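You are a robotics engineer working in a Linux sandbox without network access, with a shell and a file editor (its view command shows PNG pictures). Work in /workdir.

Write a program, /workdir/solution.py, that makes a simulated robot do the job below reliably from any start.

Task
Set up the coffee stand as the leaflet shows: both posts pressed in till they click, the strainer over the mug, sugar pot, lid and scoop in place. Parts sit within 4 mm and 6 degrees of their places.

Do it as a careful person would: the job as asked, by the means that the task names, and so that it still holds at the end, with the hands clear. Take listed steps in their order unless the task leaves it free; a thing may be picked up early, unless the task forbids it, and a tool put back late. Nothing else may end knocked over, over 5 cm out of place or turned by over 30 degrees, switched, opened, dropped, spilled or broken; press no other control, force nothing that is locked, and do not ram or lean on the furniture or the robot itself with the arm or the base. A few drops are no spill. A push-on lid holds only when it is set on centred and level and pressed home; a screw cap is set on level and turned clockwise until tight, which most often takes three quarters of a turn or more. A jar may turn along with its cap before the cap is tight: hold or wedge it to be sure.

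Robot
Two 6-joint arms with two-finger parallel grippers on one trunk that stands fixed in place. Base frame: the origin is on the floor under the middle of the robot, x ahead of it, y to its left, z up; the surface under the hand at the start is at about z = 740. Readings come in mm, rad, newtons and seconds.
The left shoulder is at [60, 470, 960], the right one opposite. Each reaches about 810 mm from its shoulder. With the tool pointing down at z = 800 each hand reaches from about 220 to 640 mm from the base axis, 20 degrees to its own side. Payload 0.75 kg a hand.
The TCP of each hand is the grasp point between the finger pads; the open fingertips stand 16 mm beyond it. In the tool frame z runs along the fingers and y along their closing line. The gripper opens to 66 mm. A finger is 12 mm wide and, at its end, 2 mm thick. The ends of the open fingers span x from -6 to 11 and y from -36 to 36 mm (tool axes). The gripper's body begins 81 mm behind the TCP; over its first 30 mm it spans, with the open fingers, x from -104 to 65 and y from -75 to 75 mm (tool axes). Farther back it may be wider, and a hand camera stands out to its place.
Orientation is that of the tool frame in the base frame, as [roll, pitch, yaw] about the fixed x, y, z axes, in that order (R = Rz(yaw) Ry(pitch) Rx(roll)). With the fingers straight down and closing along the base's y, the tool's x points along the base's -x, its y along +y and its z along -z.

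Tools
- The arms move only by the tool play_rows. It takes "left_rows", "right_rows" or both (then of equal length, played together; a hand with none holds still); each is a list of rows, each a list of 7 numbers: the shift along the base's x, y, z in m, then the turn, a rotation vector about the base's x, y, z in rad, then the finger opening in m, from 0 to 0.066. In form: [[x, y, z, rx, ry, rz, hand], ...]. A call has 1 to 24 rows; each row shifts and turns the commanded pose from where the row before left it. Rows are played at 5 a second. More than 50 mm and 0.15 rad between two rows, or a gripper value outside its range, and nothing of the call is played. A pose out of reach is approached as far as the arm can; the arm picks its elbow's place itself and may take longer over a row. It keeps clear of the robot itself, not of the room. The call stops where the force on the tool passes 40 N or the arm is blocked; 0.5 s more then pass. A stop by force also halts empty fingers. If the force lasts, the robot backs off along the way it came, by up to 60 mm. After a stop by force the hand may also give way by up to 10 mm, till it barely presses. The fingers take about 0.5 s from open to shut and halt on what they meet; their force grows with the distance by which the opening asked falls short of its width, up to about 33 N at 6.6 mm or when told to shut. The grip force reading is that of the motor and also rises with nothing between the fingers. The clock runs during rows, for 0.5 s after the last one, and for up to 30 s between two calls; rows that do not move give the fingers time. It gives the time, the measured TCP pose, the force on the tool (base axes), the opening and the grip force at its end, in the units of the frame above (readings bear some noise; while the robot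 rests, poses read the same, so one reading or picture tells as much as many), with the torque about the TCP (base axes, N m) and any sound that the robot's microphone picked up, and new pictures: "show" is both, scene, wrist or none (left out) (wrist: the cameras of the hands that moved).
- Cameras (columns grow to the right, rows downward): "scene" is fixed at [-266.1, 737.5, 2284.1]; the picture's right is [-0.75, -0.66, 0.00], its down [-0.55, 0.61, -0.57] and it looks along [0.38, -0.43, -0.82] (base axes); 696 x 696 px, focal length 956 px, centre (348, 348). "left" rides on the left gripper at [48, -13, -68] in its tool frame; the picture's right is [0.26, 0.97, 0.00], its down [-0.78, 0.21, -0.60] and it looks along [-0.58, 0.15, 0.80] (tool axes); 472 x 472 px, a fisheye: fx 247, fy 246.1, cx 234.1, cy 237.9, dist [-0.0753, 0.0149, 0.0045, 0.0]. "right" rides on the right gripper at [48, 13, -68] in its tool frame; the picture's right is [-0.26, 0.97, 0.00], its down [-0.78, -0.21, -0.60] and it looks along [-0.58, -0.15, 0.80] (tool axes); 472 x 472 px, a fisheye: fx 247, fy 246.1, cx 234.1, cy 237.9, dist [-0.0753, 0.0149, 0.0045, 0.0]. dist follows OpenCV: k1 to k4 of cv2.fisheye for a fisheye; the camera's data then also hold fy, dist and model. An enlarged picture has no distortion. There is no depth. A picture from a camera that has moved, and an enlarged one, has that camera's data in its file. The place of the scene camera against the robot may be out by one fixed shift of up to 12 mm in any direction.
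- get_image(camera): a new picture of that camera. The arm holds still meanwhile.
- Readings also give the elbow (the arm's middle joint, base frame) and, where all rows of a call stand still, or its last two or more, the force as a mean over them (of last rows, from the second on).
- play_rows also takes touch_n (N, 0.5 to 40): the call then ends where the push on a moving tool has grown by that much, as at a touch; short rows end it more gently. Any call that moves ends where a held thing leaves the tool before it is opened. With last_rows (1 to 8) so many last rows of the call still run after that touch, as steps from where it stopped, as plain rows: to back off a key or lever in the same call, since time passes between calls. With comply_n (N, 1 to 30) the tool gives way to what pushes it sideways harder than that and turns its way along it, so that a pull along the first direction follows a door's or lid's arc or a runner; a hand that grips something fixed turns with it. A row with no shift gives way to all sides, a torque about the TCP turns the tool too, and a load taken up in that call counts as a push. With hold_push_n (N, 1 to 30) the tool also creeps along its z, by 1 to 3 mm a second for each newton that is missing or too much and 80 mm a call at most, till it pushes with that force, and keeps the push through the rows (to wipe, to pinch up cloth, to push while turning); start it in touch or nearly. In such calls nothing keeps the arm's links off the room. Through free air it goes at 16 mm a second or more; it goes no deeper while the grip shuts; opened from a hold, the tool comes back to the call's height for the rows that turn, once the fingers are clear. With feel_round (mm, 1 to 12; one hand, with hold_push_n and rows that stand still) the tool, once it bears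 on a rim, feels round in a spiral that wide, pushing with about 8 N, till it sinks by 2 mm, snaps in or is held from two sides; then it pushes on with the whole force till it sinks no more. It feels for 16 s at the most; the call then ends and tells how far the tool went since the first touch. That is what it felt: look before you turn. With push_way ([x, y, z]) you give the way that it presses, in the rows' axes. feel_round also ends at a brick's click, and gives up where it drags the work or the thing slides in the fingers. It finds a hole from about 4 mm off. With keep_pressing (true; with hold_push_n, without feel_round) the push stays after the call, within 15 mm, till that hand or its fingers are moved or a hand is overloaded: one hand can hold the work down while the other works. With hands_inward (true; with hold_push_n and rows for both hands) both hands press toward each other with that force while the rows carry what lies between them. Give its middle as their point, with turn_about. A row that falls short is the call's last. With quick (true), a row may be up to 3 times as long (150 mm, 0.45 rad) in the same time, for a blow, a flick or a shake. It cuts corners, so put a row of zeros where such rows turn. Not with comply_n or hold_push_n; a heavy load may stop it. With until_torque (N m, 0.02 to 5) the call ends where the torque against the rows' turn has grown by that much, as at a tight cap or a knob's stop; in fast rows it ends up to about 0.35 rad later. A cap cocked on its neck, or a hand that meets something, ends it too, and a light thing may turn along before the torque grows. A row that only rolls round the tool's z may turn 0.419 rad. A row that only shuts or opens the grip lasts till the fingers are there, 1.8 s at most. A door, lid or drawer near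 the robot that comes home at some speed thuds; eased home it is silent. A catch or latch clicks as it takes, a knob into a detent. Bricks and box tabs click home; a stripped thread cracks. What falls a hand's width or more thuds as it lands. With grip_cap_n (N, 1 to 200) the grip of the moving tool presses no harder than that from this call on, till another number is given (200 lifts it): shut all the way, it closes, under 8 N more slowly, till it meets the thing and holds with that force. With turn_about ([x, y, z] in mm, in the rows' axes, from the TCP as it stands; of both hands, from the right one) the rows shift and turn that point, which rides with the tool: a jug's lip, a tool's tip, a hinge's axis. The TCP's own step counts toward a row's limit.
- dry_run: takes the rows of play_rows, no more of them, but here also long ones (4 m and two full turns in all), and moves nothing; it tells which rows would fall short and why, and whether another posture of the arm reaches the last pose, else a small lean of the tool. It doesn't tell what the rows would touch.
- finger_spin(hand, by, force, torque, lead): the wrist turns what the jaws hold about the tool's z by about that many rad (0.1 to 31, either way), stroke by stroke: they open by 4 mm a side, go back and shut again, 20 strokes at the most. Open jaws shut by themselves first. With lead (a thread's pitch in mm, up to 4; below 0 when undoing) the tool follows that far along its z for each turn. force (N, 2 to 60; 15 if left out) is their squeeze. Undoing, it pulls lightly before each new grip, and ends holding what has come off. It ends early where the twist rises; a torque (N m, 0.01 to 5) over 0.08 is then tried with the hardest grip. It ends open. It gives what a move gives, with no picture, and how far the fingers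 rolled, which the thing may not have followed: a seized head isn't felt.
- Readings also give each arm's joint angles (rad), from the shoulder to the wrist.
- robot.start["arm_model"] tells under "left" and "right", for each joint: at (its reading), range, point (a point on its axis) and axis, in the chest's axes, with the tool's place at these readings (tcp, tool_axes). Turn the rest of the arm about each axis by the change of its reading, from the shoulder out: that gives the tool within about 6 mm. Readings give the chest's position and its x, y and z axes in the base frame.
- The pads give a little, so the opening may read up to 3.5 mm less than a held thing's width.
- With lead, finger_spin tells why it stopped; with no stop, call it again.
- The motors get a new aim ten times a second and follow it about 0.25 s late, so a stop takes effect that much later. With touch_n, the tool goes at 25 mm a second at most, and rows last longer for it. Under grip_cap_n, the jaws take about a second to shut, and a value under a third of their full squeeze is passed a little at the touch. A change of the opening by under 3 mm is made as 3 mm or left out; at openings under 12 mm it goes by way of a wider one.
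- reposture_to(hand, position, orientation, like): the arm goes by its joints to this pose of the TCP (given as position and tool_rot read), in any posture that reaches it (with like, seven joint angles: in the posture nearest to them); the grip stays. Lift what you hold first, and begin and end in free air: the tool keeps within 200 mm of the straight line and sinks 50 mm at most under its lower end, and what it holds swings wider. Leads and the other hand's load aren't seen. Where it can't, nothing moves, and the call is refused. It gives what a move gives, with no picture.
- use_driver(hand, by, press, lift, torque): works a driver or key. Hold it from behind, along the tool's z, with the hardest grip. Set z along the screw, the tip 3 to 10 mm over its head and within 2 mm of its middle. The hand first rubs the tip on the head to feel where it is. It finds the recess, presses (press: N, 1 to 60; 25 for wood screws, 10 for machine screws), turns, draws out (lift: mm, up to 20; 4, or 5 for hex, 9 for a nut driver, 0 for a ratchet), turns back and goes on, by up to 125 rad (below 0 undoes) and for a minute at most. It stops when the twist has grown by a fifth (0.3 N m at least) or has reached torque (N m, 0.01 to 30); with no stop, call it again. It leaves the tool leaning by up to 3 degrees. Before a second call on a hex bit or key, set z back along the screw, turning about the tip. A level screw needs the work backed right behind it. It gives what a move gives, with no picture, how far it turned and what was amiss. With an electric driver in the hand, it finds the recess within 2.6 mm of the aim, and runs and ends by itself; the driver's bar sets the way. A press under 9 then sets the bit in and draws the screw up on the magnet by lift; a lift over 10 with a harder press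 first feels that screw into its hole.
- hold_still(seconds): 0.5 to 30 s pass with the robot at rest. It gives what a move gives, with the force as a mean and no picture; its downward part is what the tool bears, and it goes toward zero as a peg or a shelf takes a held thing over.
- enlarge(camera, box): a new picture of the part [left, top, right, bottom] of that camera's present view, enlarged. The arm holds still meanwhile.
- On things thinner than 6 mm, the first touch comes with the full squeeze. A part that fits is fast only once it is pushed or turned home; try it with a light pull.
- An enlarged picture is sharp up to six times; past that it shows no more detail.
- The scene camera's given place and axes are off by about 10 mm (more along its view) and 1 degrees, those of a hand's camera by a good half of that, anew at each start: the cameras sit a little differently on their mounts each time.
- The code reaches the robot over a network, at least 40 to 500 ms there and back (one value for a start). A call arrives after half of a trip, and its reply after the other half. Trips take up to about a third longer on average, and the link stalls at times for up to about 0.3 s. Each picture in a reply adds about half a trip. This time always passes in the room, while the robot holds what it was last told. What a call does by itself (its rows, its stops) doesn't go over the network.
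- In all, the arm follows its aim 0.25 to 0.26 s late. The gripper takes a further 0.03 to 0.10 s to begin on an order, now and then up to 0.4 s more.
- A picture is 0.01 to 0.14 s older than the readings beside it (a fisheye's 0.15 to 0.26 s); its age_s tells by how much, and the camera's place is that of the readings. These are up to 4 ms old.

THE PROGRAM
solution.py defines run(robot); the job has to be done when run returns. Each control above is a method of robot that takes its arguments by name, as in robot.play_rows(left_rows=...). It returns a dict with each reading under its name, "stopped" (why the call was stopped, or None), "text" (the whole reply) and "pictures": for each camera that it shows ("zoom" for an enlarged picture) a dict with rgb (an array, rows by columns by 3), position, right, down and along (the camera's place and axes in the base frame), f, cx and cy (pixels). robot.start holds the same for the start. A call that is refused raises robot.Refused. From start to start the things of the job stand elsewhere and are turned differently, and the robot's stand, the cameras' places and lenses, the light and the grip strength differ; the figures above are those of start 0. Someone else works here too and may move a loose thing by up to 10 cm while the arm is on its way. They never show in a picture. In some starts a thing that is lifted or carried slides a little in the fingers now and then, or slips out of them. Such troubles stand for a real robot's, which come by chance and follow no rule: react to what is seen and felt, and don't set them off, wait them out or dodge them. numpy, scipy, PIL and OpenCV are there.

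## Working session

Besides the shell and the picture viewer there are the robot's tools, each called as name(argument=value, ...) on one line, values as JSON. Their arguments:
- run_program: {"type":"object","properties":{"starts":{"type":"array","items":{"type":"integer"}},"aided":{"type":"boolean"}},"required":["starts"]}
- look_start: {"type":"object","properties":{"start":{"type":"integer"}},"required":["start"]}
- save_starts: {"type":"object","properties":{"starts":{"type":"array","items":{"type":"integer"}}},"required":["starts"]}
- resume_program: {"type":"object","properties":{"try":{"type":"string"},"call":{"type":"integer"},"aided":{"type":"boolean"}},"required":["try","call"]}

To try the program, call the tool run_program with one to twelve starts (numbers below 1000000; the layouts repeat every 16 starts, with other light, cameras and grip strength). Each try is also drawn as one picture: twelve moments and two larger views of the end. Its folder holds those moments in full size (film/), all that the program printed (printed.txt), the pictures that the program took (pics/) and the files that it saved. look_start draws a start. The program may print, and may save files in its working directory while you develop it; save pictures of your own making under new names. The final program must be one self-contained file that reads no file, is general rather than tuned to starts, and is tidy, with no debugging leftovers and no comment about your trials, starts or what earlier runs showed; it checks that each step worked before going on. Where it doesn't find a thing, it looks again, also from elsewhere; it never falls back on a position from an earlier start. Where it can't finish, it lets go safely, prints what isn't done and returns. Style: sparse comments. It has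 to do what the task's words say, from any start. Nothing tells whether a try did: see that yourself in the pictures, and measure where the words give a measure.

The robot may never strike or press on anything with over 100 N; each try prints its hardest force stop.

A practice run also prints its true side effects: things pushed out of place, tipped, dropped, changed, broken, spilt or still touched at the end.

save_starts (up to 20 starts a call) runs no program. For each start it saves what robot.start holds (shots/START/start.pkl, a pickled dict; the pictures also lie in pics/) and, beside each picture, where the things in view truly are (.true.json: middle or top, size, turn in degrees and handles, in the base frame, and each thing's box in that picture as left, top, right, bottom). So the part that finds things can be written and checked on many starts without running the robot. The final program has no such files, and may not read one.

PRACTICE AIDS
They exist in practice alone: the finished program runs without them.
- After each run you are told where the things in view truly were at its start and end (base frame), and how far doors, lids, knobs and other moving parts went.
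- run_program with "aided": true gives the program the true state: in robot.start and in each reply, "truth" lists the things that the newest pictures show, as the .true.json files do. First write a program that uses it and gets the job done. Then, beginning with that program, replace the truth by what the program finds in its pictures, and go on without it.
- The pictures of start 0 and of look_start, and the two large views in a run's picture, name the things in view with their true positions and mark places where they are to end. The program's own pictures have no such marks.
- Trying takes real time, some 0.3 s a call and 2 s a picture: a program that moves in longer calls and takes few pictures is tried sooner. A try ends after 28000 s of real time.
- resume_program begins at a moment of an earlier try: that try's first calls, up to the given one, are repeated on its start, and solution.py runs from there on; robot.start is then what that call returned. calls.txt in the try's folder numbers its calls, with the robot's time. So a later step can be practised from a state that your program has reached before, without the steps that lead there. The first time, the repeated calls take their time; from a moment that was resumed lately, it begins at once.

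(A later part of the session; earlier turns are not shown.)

```bash
cd /workdir && ls && wc -l src/*.py && cat dev/mk.sh && cat src/h_job.py
```

```text
dev
dev_old
pics
runs
shots
solution.py
src
src_old
src_v2
src_v3
src_v4
src_v5
src_v6
src_v7
start0
   100 src/a_geom.py
   179 src/b_shape.py
   115 src/c_parts.py
   222 src/d_view.py
   265 src/e_arm.py
   577 src/f_world.py
   450 src/g_plan.py
   590 src/h_job.py
  2498 total
cd /workdir; cat src/*.py dev/dbg.py $* > solution.py; python3 -c "import ast;ast.parse(open('solution.py').read())"


# ---------------------------------------------------------------- the job

# Where the left hand stands to look over the table: x, y, z, heading, lean and roll. The right one mirrors it.
LOOKOUTS = [(300, 400, 1070, 0, -5, 0), (510, 390, 1040, -25, 5, 25), (450, 150, 1020, -20, 0, -10), (270, 130, 1040, -45, -8, 10)]
FURTHER_LOOKOUTS = [(580, 260, 1000, 10, 15, 0), (540, 520, 1020, -50, 0, 0), (330, 0, 990, -20, 15, 0), (300, 330, 1020, -90, 0, 30)]
# Shifts for new tries at a hole: along the line of sight, where a picture tells least, and across it.
ASIDE = np.array([(0, 0, 0), (0, 0, 0), (-1.6, 0, 0), (1.6, 0, 0), (0, 1.4, 0), (0, -1.4, 0), (-3.3, 0, 0), (3.3, 0, 0),
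                  (0, 2.9, 0), (0, -2.9, 0)])


class Stuck(Exception):
    """A step cannot be done."""


class NoRoute(Stuck):
    """No chain of carries leads there, as things stand."""


class Job:
    def __init__(self, robot):
        self.arms = [Arm(robot, side) for side in ("left", "right")]
        self.world = World(self.arms)
        self.shunned, self.troubles = [], {}

    @contextlib.contextmanager
    def attempt(self):
        """Ends at a setback, which the next attempt is to make good."""
        try:
            yield
        except Setback as setback:
            note("SETBACK", setback)
            if isinstance(setback, Lost):
                self.forget(setback.thing)

    def lookout(self, arm, place):
        x, y, z, heading, lean, roll = place
        R = rot_z(-arm.sign * heading * DEG) @ rot_y(-lean * DEG) @ DOWN @ rot_z(arm.sign * roll * DEG)
        return arm.solve(pose(R, (x, -arm.sign * y, z)))

    def finger_view(self, arm):
        return arm.shoot(apply(arm.tool, [p for side in (1, -1) for p in finger_corners(arm.opening, side, -8, 30)]))

    def survey(self):
        """Looks over the table from above, calibrating each camera by its fingers on the way."""
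        w, views = self.world, []
        for arm in self.arms * 2:
            if np.abs(arm.q - PARK).max() > 0.1:
                with self.attempt():
                    arm.send([arm.aim + arm.inverse(shifted(arm.read, max(0.0, 1060 - arm.read[2, 3]) * Z)) - arm.q])
                with self.attempt():
                    arm.resync(PARK)
        for arm in self.arms:
            wide, close = [], []
            for k, place in enumerate(LOOKOUTS):
                arm.grip = 30 if k == 1 else OPEN
                arm.go(np.linspace(arm.q, self.lookout(arm, place), 8)[1:], rest=4)
                wide.append(arm.shoot())
                if k < 2:
                    close.append(self.finger_view(arm))
            arm.go(np.linspace(arm.q, PARK, 8)[1:])
            balance_white(arm, wide)
            for view in close:
                view.develop()
                w.sight_fingers(view)
            views += wide
        w.find_all(views)

    # ------------------------------------------------------------ going and looking

    def park(self, arm):
        if np.abs(arm.q - PARK).max() > 0.1:
            arm.go(find_way(self.world, arm, PARK), rest=0)
            arm.resync(PARK)

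    def travel(self, arm, T):
        q = arm.solve(T)
        if not within(q):
            raise Setback("the %s arm cannot reach that far" % arm.side)
        self.park(self.arms[arm is self.arms[0]])
        arm.go(find_way(self.world, arm, q), 30 if arm.held else 40, 4)
        self.world.drift(arm)

    def above(self, arm, T, heights):
        """The first of these heights over T that the arm reaches with room to spare."""
        room = self.world.room()
        for height in heights:
            U = shifted(T, height * Z)
            if np.isfinite(strain(arm, U)) and room.hand_gap(arm, arm.solve(U), arm.grip) > 8:
                return U
        return T

    def frame(self, arm, *clouds, margin=8.0):
        P = np.vstack(clouds)
        return arm.shoot(np.vstack([P + d for d in np.vstack([np.eye(3), -np.eye(3)]) * margin]))

    def check_scene(self, view, *but):
        """Looks anew for each thing in the view that is not where it was."""
        w = self.world
        for thing in w.known(*but, w.leaflet, w.beaker):
            if not thing.holder and view.inside(view.project(thing.middle), 25) and w.sight(view, thing) is False:
                if thing.quality < 0.3 and not thing.support:
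                    w.look_for(thing, [view], thing.middle, 1.3)

    def forget(self, thing):
        """Gives up a thing's place, or the belief that it is in the hand."""
        arm = thing.holder
        if thing.T is not None:
            thing.last = Spot(thing.pose)
        thing.T = thing.holder = thing.support = None
        thing.depth, thing.astray = 0.0, thing in self.world.parts
        if arm:
            arm.held = None
            with contextlib.suppress(Setback):
                arm.set_grip(thing.grip.opening, 3)
                arm.glide(arm.tool @ pose(p=-thing.grip.standoff * Z))

    def stands(self):
        """The free hands' lookouts."""
        return [(arm, arm.tool_at(self.lookout(arm, place))) for arm in self.arms for place in LOOKOUTS + FURTHER_LOOKOUTS
                if not arm.held]

    def seats(self, thing):
        """The holes and recesses that may have caught a lost part."""
        w, goal = self.world, thing.goal
        seats = [goal] if goal and all(guide.T is not None for guide in goal.guides) else []
        return seats + (w.sockets(w.base, w.block) if thing.kind in (POST, SCOOP) else [])

    def search(self, thing):
        """Looks over the table for a thing whose place is not known. A part has to be seen close up from two sides."""
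        w, stands, close = self.world, self.stands(), []
        inquiry = Inquiry(w, thing, self.seats(thing))
        point = apply(thing.last.T, thing.kind.mid) if thing.last else np.array([500, 0, TABLE_Z])
        while stands:
            arm, T = stands.pop(np.argmin([oversight(T, point) for _, T in stands]))
            with self.attempt():
                arm.grip = OPEN
                self.travel(arm, T)
                view = arm.shoot()
                self.check_scene(view)
                if thing not in w.parts:
                    if w.look_for(thing, [view], least=1.2):
                        return
                elif inquiry.consider([view], False):
                    close = [self.frame(arm, apply(inquiry.guess[0], thing.kind.hull), margin=22)] + close[:2]
                    votes = sorted(inquiry.consider(close, True) + [0, 0])
                    if votes[-2] > (0.3 if len(stands) > 11 else 0.2):
                        thing.astray = True
                        return inquiry.conclude(close)
                    if votes[-1] > 0.3:
                        point = apply(inquiry.guess[0], thing.kind.mid)
        thing.last = None

    def locate(self, *needed):
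        """Searches for these things, where they are not known, and for whatever has gone missing."""
        for thing in self.world.things:
            if thing.T is None and (thing.last or thing in needed):
                self.search(thing)
            if thing.T is None and thing in needed:
                raise Stuck("the %s is nowhere to be seen" % thing.name)

    def watch(self, arm, thing, margin):
        """A close look at a thing that is about to be taken."""
        w, before = self.world, thing.T
        view = self.frame(arm, thing.cloud, margin=margin)
        if thing is w.scoop:
            w.turn_over(view, thing)
        seen = w.sight(view, thing, least=0.5 if margin > 5 else 0.35)
        if seen is False and (thing.support or not w.look_for(thing, [view, arm.shoot()], thing.middle, 1.25)):
            raise Lost(thing)
        if seen and thing.kind.handle:
            w.aim_handle(thing, [view])
        change = between(before, thing.T)
        if thing.snug and margin > 5:
            raise Replan("the %s is in its place after all" % thing.name)
        if norm(change[:3]) > 25 or (thing.kind.fold and norm(change[3:]) > 0.25):
            raise Replan("the %s lies elsewhere" % thing.name)

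    def watch_held(self, arm, view):
        """Updates where the held thing sits in the fingers."""
        w, thing = self.world, arm.held
        for slack, gate in ((0.15, 12), (1.5, 30), (12, 40)):
            w.slacken(thing, slack * np.array([0.4, 0.08, 0.5, 0.004, 0.015, 0.005]))
            if w.sight(view, thing, gate=gate) is not False:
                break

    # ------------------------------------------------------------ taking and leaving

    def take(self, thing, leg):
        """Brings the fingers round the thing, guided by the hand's camera, and shuts them."""
        w, arm, grip = self.world, leg.arm, leg.grip
        local = inv(thing.T) @ leg.pick

        def target(back):
            return thing.T @ local @ pose(p=-back * Z)

        arm.grip = grip.opening
        self.travel(arm, self.above(arm, target(grip.standoff), (80, 55, 30)))
        self.check_scene(arm.shoot(), thing)
        self.watch(arm, thing, 20)
        self.travel(arm, target(grip.standoff))
        self.watch(arm, thing, 8)
        try:
            arm.settle(target(grip.standoff), near=1.5, tilt=0.03)
            arm.glide(target(7), touch_n=15)
            self.watch(arm, thing, 5)
            arm.settle(target(5), near=1.2, tilt=0.05)
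            arm.close_in(target(0))
            if headroom(target(0), grip.opening)[0] < -1:  # a tipped hand has room to sink only when half shut
                arm.set_grip(grip.width + 3, 3)
            if norm(between(arm.tool, target(0))[:3]) > 2 or arm.grip < grip.opening:
                arm.close_in(target(-0.5))
            if grip.dip:
                arm.close_in(shifted(target(0), -grip.dip * Z))
            note("  at", between(arm.tool, target(0))[:3], arm.force)
            arm.set_grip(0, 5)
            if abs(arm.opening - grip.width + 1) > 4 or arm.opening < 0.3:
                raise Setback("the fingers shut to %.0f mm on the %s" % (arm.opening, thing.name))
        except Setback:
            arm.set_grip(grip.opening, 3)
            arm.glide(arm.tool @ pose(p=-grip.standoff * Z))
            raise
        if thing.rest is HANGING:
            w.put(w.beaker, flat_pose(*thing.T[:2, 3], TABLE_Z), (1, 1, 1, 0.01, 0.01, 0.01), BEAKER.rests[0], by=arm)
        T = inv(arm.tool) @ thing.T
        T[1, 3] -= (T @ local)[1, 3]
        w.put(thing, T, np.full(6, 1e-3), holder=arm)
        w.slacken(thing, (1.3, 0.7, 1.3, 0.04, 0.035, 0.04))
        arm.held, arm.width, thing.grip = thing, arm.opening, grip

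    def pick(self, thing, leg):
        arm, lift = leg.arm, Spot(thing.T, None, thing.depth).lift
        self.take(thing, leg)
        thing.depth = 0.0
        arm.glide(shifted(arm.tool, lift * Z), 8)
        self.watch_held(arm, self.frame(arm, thing.cloud))

    def place(self, thing, leg):
        w, arm, spot = self.world, leg.arm, leg.spot
        twist = inv(spot.T) @ leg.drop @ thing.T

        def target(up):
            return shifted(spot.T @ twist, up * Z) @ inv(thing.T)

        def look(wide=False):
            ring = apply(spot.T, [(x, y, spot.depth) for x in (-40, 40) for y in (-40, 40)])
            low = thing.cloud[thing.cloud[:, 2] < thing.cloud[:, 2].min() + (70 if thing.kind is POST else 110)]
            view = arm.shoot() if wide else self.frame(arm, low, ring)
            self.watch_held(arm, view)
            for guide in spot.guides:
                if w.sight(view, guide) is False and wide and guide.quality < 0.3 and guide in (w.base, w.block):
                    raise Lost(guide)

        self.travel(arm, self.above(arm, target(spot.lift), (30, 15)))
        if spot.support:
            look(True)
            look()
            if isinstance(spot, Stroke):
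                return self.draw(arm, thing, spot, target, look)
            if isinstance(spot, Bridge):
                self.peek(arm, target(spot.lift + 8), 45 * spot.T[:3, 1], look)
            if spot.depth > 20:
                arm.settle(target(spot.depth + 9), thing.T[:3, 3], 1.5)
                look()
            self.insert(arm, thing, spot, target, look)
        else:
            view = arm.shoot()
            self.check_scene(view)
            self.watch_held(arm, self.frame(arm, thing.cloud))
            low = max(-0.5, -headroom(target(0), arm.opening)[0])
            arm.settle(target(low + 4.5), thing.T[:3, 3], 2.0, 0.025)
            arm.close_in(target(low), thing.T[:3, 3])
        self.let_go(arm, spot)

    def peek(self, arm, T, across, look):
        """Looks from either side of T at what the held thing hides there."""
        room = self.world.room()
        for U in (shifted(T, across), shifted(T, -across)):
            if np.isfinite(strain(arm, U)) and room.hand_gap(arm, arm.solve(U), arm.opening) > 10:
                arm.glide(U, 15, 4)
                look(True)
        arm.glide(T, 15, 0)

    def insert(self, arm, thing, spot, target, look):
        """Lowers the held thing into its spot. Where it stands up on the rim, it is lifted and tried a little aside."""
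        def height():
            return thing.pose[2, 3] - spot.T[2, 3]

        entry, tilt = min(spot.depth, 20), 0.012 if thing.kind is YOKE else 0.025
        sight = (thing.pose - arm.tool @ arm.camera)[:2, 3]
        for aside in ASIDE @ rot_z(math.atan2(sight[1], sight[0])).T:
            arm.settle(shifted(target(entry + 9), aside), thing.T[:3, 3], 3.0, tilt)
            look()
            for up in (5.5, 3):
                arm.close_in(shifted(target(entry + up), aside), thing.T[:3, 3], 0.7)
                note("  stair", height() - entry, (thing.pose[:3, 3] - spot.T[:3, 3] - aside)[:2])
            look()
            foot = thing.T[:3, 3]
            if norm((thing.pose[:3, 3] - spot.T[:3, 3] - aside)[:2]) > 0.9:
                arm.close_in(shifted(target(entry + 1.7), aside), foot, 0.7)
                note("  stair", height() - entry, (thing.pose[:3, 3] - spot.T[:3, 3] - aside)[:2])
            arm.close_in(shifted(target(entry - 5), aside), foot)
            if -2.3 <= height() - entry < -0.9:
                note("  nudge", height() - entry)
                arm.close_in(shifted(target(entry - 9), aside), foot)
            note("entry", height() - entry, (thing.pose[:3, 3] - spot.T[:3, 3])[:2], arm.force)
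            if height() < entry - 2.3:
                down = shifted(target(0), (thing.pose[:3, 3] - spot.T[:3, 3]) * [1, 1, 0])
                arm.follow(arm.line(shifted(down, -1.5 * Z)), 4, 2)
                note("down", height(), arm.force)
                if height() > 2.2 and thing.kind is STRAINER:
                    arm.close_in(down, foot)
                elif height() > 2.2 and thing.kind is not POST:
                    arm.press(down, foot, -6 * Z)
                    note("pressed", height(), arm.force)
                if height() < (5.5 if thing.kind in (POST, STRAINER) else 2.8):
                    break
            if thing.fast:
                break
            arm.inch(foot, (entry + 9 - height()) * Z)
        else:
            arm.glide(shifted(arm.tool, 15 * Z))
            raise Setback("the %s does not go in" % thing.name)
        if spot.clicks and not thing.fast:
            self.push_home(arm, thing, down, (11, 16, 22))
        arm.relax()
        look()
        note("seen", between(spot.T, thing.pose) * [1, 1, 1, 57, 57, 57])

    def push_home(self, arm, post, T, forces):
        """Presses the post in with growing force till it clicks, or slides in the fingers."""
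        for force in forces:
            stopped = arm.press(T, post.T[:3, 3], -force * Z)
            note("press", force, arm.tool[2, 3] - T[2, 3], arm.force, stopped, post.fast)
            if post.fast or stopped or arm.tool[2, 3] < T[2, 3] - 5:
                break

    def draw(self, arm, post, stroke, target, look):
        """Lowers the post's foot behind a thing and pulls that along."""
        w, thing, foot, way = self.world, stroke.support, post.T[:3, 3], unit(stroke.pull)
        arm.settle(target(10), foot, 2.0, 0.025)
        look()
        for up in (4, 0):
            arm.close_in(target(up), foot, 0.7)
        start = post.pose[:3, 3]
        arm.follow(arm.line(shifted(target(0), stroke.pull)), 5, 3, touch_n=20)
        note("drawn", post.pose[:3, 3] - start, post.pose[2, 3] - TABLE_Z, arm.force)
        drawn = max(0.0, (post.pose[:3, 3] - start) @ way - 10)
        w.put(thing, shifted(thing.T, way * drawn), (8, 8, 1, 0.01, 0.01, 0.3), thing.rest, by=arm)
        arm.glide(shifted(arm.tool, 30 * Z - 10 * way), 8)
        w.look_for(thing, [self.frame(arm, thing.cloud, margin=35)], thing.middle, 1.25)

    def let_go(self, arm, spot):
        w, thing = self.world, arm.held
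        T, grip = thing.pose, thing.grip
        arm.held = None
        arm.set_grip(grip.opening, 4)
        thing.depth, thing.astray = spot.depth, not spot.support and spot.rest is None
        doubt = np.array([1, 1, 1, 0.03, 0.03, 0.04]) * (1 + 2 * thing.astray)
        w.put(thing, spot.T if thing.fast else T, doubt, spot.rest, support=spot.support, by=arm)
        thing.level()
        arm.glide(arm.tool @ pose(p=-grip.standoff * Z), 8, 4)
        view = self.frame(arm, thing.cloud, margin=25)
        for guide in spot.guides:
            w.sight(view, guide)
        if spot.support and not thing.fast:
            thing.T = spot.settled(thing.T)
            thing.seat = inv(spot.support.T) @ thing.T
        if thing is w.scoop:
            w.turn_over(view, thing)
        if w.sight(view, thing) is False and not thing.fast:
            raise Lost(thing)

    def press_again(self, post):
        """Presses on the shoulder of a post that stands in its hole but has not clicked."""
        w = self.world
        leg = find_route(w, w.room(post), post, [post.goal], [], self.shunned, pin_grips() + grips_of(POST))
        if not leg:
            raise NoRoute("no hand gets at the post to press it")
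        self.shunned.append((leg.arm, leg.pick))
        self.take(post, leg)
        self.push_home(leg.arm, post, shifted(leg.arm.tool, -3 * Z), (13, 19, 25, 31))
        leg.arm.relax()
        self.watch_held(leg.arm, self.frame(leg.arm, post.cloud))
        self.let_go(leg.arm, post.goal)

    # ------------------------------------------------------------ routes

    def stops(self, thing, room):
        """Where the thing may wait between two grips."""
        w, upset = self.world, thing.astray and thing.rest is None
        stops = table_spots(w, thing, room, thing.kind.rests + thing.kind.falls * upset)
        if thing.kind is STRAINER and w.beaker.T is not None:
            stops += Spot(pose(p=BEAKER_TOP * Z), w.beaker, SOCK).turns(0)
        if thing.kind is POST:
            stops += w.sockets(w.base, w.block)
        if thing.kind is SCOOP:
            stops += [turn for spot in w.sockets(w.base, w.block) for turn in spot.turns(0.5)[::2]]
        return stops

    def plan(self, thing, goals, without=()):
        """The first leg of a route to one of the goals, or None."""
        room = self.world.room(thing, *without)
        route = functools.partial(find_route, self.world, room, thing, shunned=self.shunned)
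        leg = route(goals, [])
        if not goals or (leg and leg.cost < REGRIP + 0.3 + min(goal.toll for goal in goals)):
            return leg
        stops = self.stops(thing, room)
        if thing.kind.fold == 1 and thing.goal in goals:
            stops += thing.goal.turns(0)
        upset = thing.astray and thing.goal in goals and tilt_of(thing.pose) > 100 * DEG
        brinks = table_spots(self.world, thing, room, thing.kind.brinks * upset)
        for gap in (2.5, -3) if thing.tight or thing.holder else (2.5,):
            leg = route(goals, stops, least_gap=gap) or leg or (route(brinks, stops, least_gap=gap) if brinks else None)
            if leg:
                return leg
        return None

    def carry(self, thing, goals):
        """Takes the thing to one of the goals, by as many legs and new tries as that needs."""
        for tried in range(16):
            with self.attempt():
                self.locate(thing, *(guide for goal in goals for guide in goal.guides))
                if thing.fast or (tried and any(goal.holds(thing) for goal in goals)):
                    return
                leg, held = self.plan(thing, goals), bool(thing.holder)
                if not leg:
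                    raise NoRoute("no hand can bring the %s there" % thing.name)
                try:
                    (self.place if held else self.pick)(thing, leg)
                except Setback as setback:
                    if not isinstance(setback, (Replan, Lost)):
                        self.shunned.append((leg.arm, leg.drop if held else leg.pick))
                    raise
                if held and leg.spot in goals:
                    return
        raise Stuck("the %s did not get there" % thing.name)

    def places_aside(self, other, leg):
        """The stops at which the other thing leaves the leg's route free."""
        return [spot for spot in self.stops(other, self.world.room(other)) if leg.passes(apply(spot.T, other.kind.cloud))]

    def make_room(self, thing):
        """Moves one or two other loose parts aside, if that opens a route for the thing."""
        ends = thing.middle, thing.goal.T[:3, 3]
        gaps = {part: min(norm((part.middle - end)[:2]) for end in ends) for part in self.world.parts
                if part is not thing and part.T is not None and not part.done and not part.fast}
        loose = sorted((part for part in gaps if gaps[part] < 320), key=gaps.get)[:4]
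        if not loose or not self.plan(thing, [thing.goal], loose):
            return False
        for group in [*itertools.combinations(loose, 1), *itertools.combinations(loose, 2)]:
            leg = self.plan(thing, [thing.goal], group)
            for other in group if leg else ():
                places = self.places_aside(other, leg) if not leg.passes(other.cloud) else []
                if places and self.plan(other, places):
                    self.carry(other, places)
                    return True
        return False

    def rake(self, thing):
        """Draws a thing that no hand can take into reach, with a loose post for a rake."""
        w = self.world
        if thing.cloud[:, 2].min() > TABLE_Z + 5 or self.plan(thing, self.stops(thing, w.room(thing))):
            return False
        goals = strokes(w, thing)
        legs = {post: self.plan(post, goals) for post in w.posts if post is not thing and post.T is not None and not post.fast}
        post = min(filter(legs.get, legs), key=lambda post: legs[post].cost, default=None)
        if post:
            self.carry(post, goals)
            leg = self.plan(thing, [thing.goal])
            self.carry(post, (leg and self.places_aside(post, leg)) or w.sockets(w.block, w.base))
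        return bool(post)

    def open_route(self, thing):
        """Moves other parts aside, failing that lets the hand pass closer, and failing that rakes."""
        if self.make_room(thing):
            return True
        tight, thing.tight = thing.tight, True
        return not tight or self.rake(thing)

    def set_down(self):
        """Frees the hands: to a proper stop if they can, else onto whatever lies below."""
        for arm in self.arms:
            if arm.held:
                with contextlib.suppress(Stuck):
                    self.carry(arm.held, self.stops(arm.held, self.world.room()))
            if arm.held:
                room, P = self.world.room(), arm.held.cloud
                drop = (P[:, 2] - np.maximum(room.heights[room.cells(P)], TABLE_Z)).min()
                with self.attempt():
                    arm.glide(shifted(arm.tool, -max(0, min(drop, *headroom(arm.tool, arm.opening))) * Z), 8)
            if arm.held:
                self.forget(arm.held)

    # ------------------------------------------------------------ the steps

    def steps(self):
        """The leaflet's steps, as a part and its goal."""
        w, floor, left = self.world, BASE_TOP - RECESS, self.arms[0].shoulder
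        yield w.mug, Spot(flat_pose(*MUG_SPOT, floor), w.base, RECESS)
        yield w.pot, Spot(flat_pose(*POT_SPOT, floor), w.base, RECESS)
        yield w.lid, Spot(flat_pose(0, 0, POT_TOP - LID_PLUG), w.pot, LID_PLUG)
        yield w.scoop, Spot(flat_pose(*SCOOP_SPOT, BASE_TOP - SCOOP_HOLE), w.base, SCOOP_HOLE)
        self.locate(w.base)
        holes, posts = [Spot(flat_pose(*hole, BASE_TOP - PEG), w.base, PEG, clicks=True) for hole in POST_SPOTS], list(w.posts)
        for hole in sorted(holes, key=lambda hole: -norm(hole.T[:3, 3] - left)):
            posts.sort(key=lambda post: (not hole.holds(post, 8), any(other.holds(post, 8) for other in holes),
                                         np.inf if post.T is None else norm(post.middle - left)))
            yield posts.pop(0), hole
        yield w.yoke, Bridge(w.base, w.posts)
        yield w.strainer, Cradle(w.base, w.yoke)

    def finish(self, thing):
        """Works at one step till the part is seen in its place."""
        for tried in range(8):
            with self.attempt():
                self.locate(thing, *thing.goal.guides)
                if thing.snug or (thing.done and tried > 2):
                    return
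                try:
                    if thing.goal.clicks and not thing.fast and thing.goal.holds(thing, 6):
                        self.press_again(thing)
                    else:
                        self.carry(thing, [thing.goal])
                except NoRoute:
                    if thing.holder:
                        self.set_down()
                    elif not self.open_route(thing):
                        raise
        if not thing.done:
            raise Stuck("it would not stay in its place")

    def inspect(self):
        """Looks at the stand with each hand, and gives up the place of a part that neither sees there."""
        w = self.world
        misses = {part: 0 for part in w.parts if part.done}
        for arm in self.arms if misses else ():
            with self.attempt():
                arm.grip = OPEN
                self.travel(arm, min((T for other, T in self.stands() if other is arm), key=lambda T: oversight(T, w.base.middle)))
                view = self.frame(arm, w.base.cloud, *(part.cloud for part in misses), margin=15)
                w.sight(view, w.base)
                for part in misses:
                    seen = w.sight(view, part)
                    misses[part] += -1 if seen else seen is False and part.quality < 0.3
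        for part in misses:
            if misses[part] > 0:
                self.forget(part)

    def work(self):
        self.survey()
        for _ in range(3):
            for thing, goal in self.steps():
                thing.goal = goal
                ready = all(guide.fast or guide.goal.holds(guide, 6) for guide in goal.guides if guide.goal)
                if ready and not thing.done and not any(part.support is thing for part in self.world.parts if thing.T is not None):
                    try:
                        self.finish(thing)
                        note("=====", thing.name)
                    except Stuck as stuck:
                        note("=====", thing.name, stuck)
                        self.troubles[thing] = stuck
                        self.set_down()
            self.inspect()
            if all(part.done for part in self.world.parts):
                return

    def withdraw(self):
        self.set_down()
        for arm in self.arms * 2:
            with self.attempt():
                self.park(arm)


def oversight(T, point):
    """How far a point lies from the middle of what a hand at the lookout T sees."""
    return norm((apply(T, (-80, 0, 280)) - point)[:2])


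def run(robot):
    job = Job(robot)
    try:
        job.work()
    except (Setback, Stuck) as trouble:
        print("Stopped:", trouble)
    job.withdraw()
    for part in job.world.parts:
        if not part.done:
            print("Not done: the %s (%s)" % (part.name, job.troubles.get(part, "it was not seen in its place")))
```

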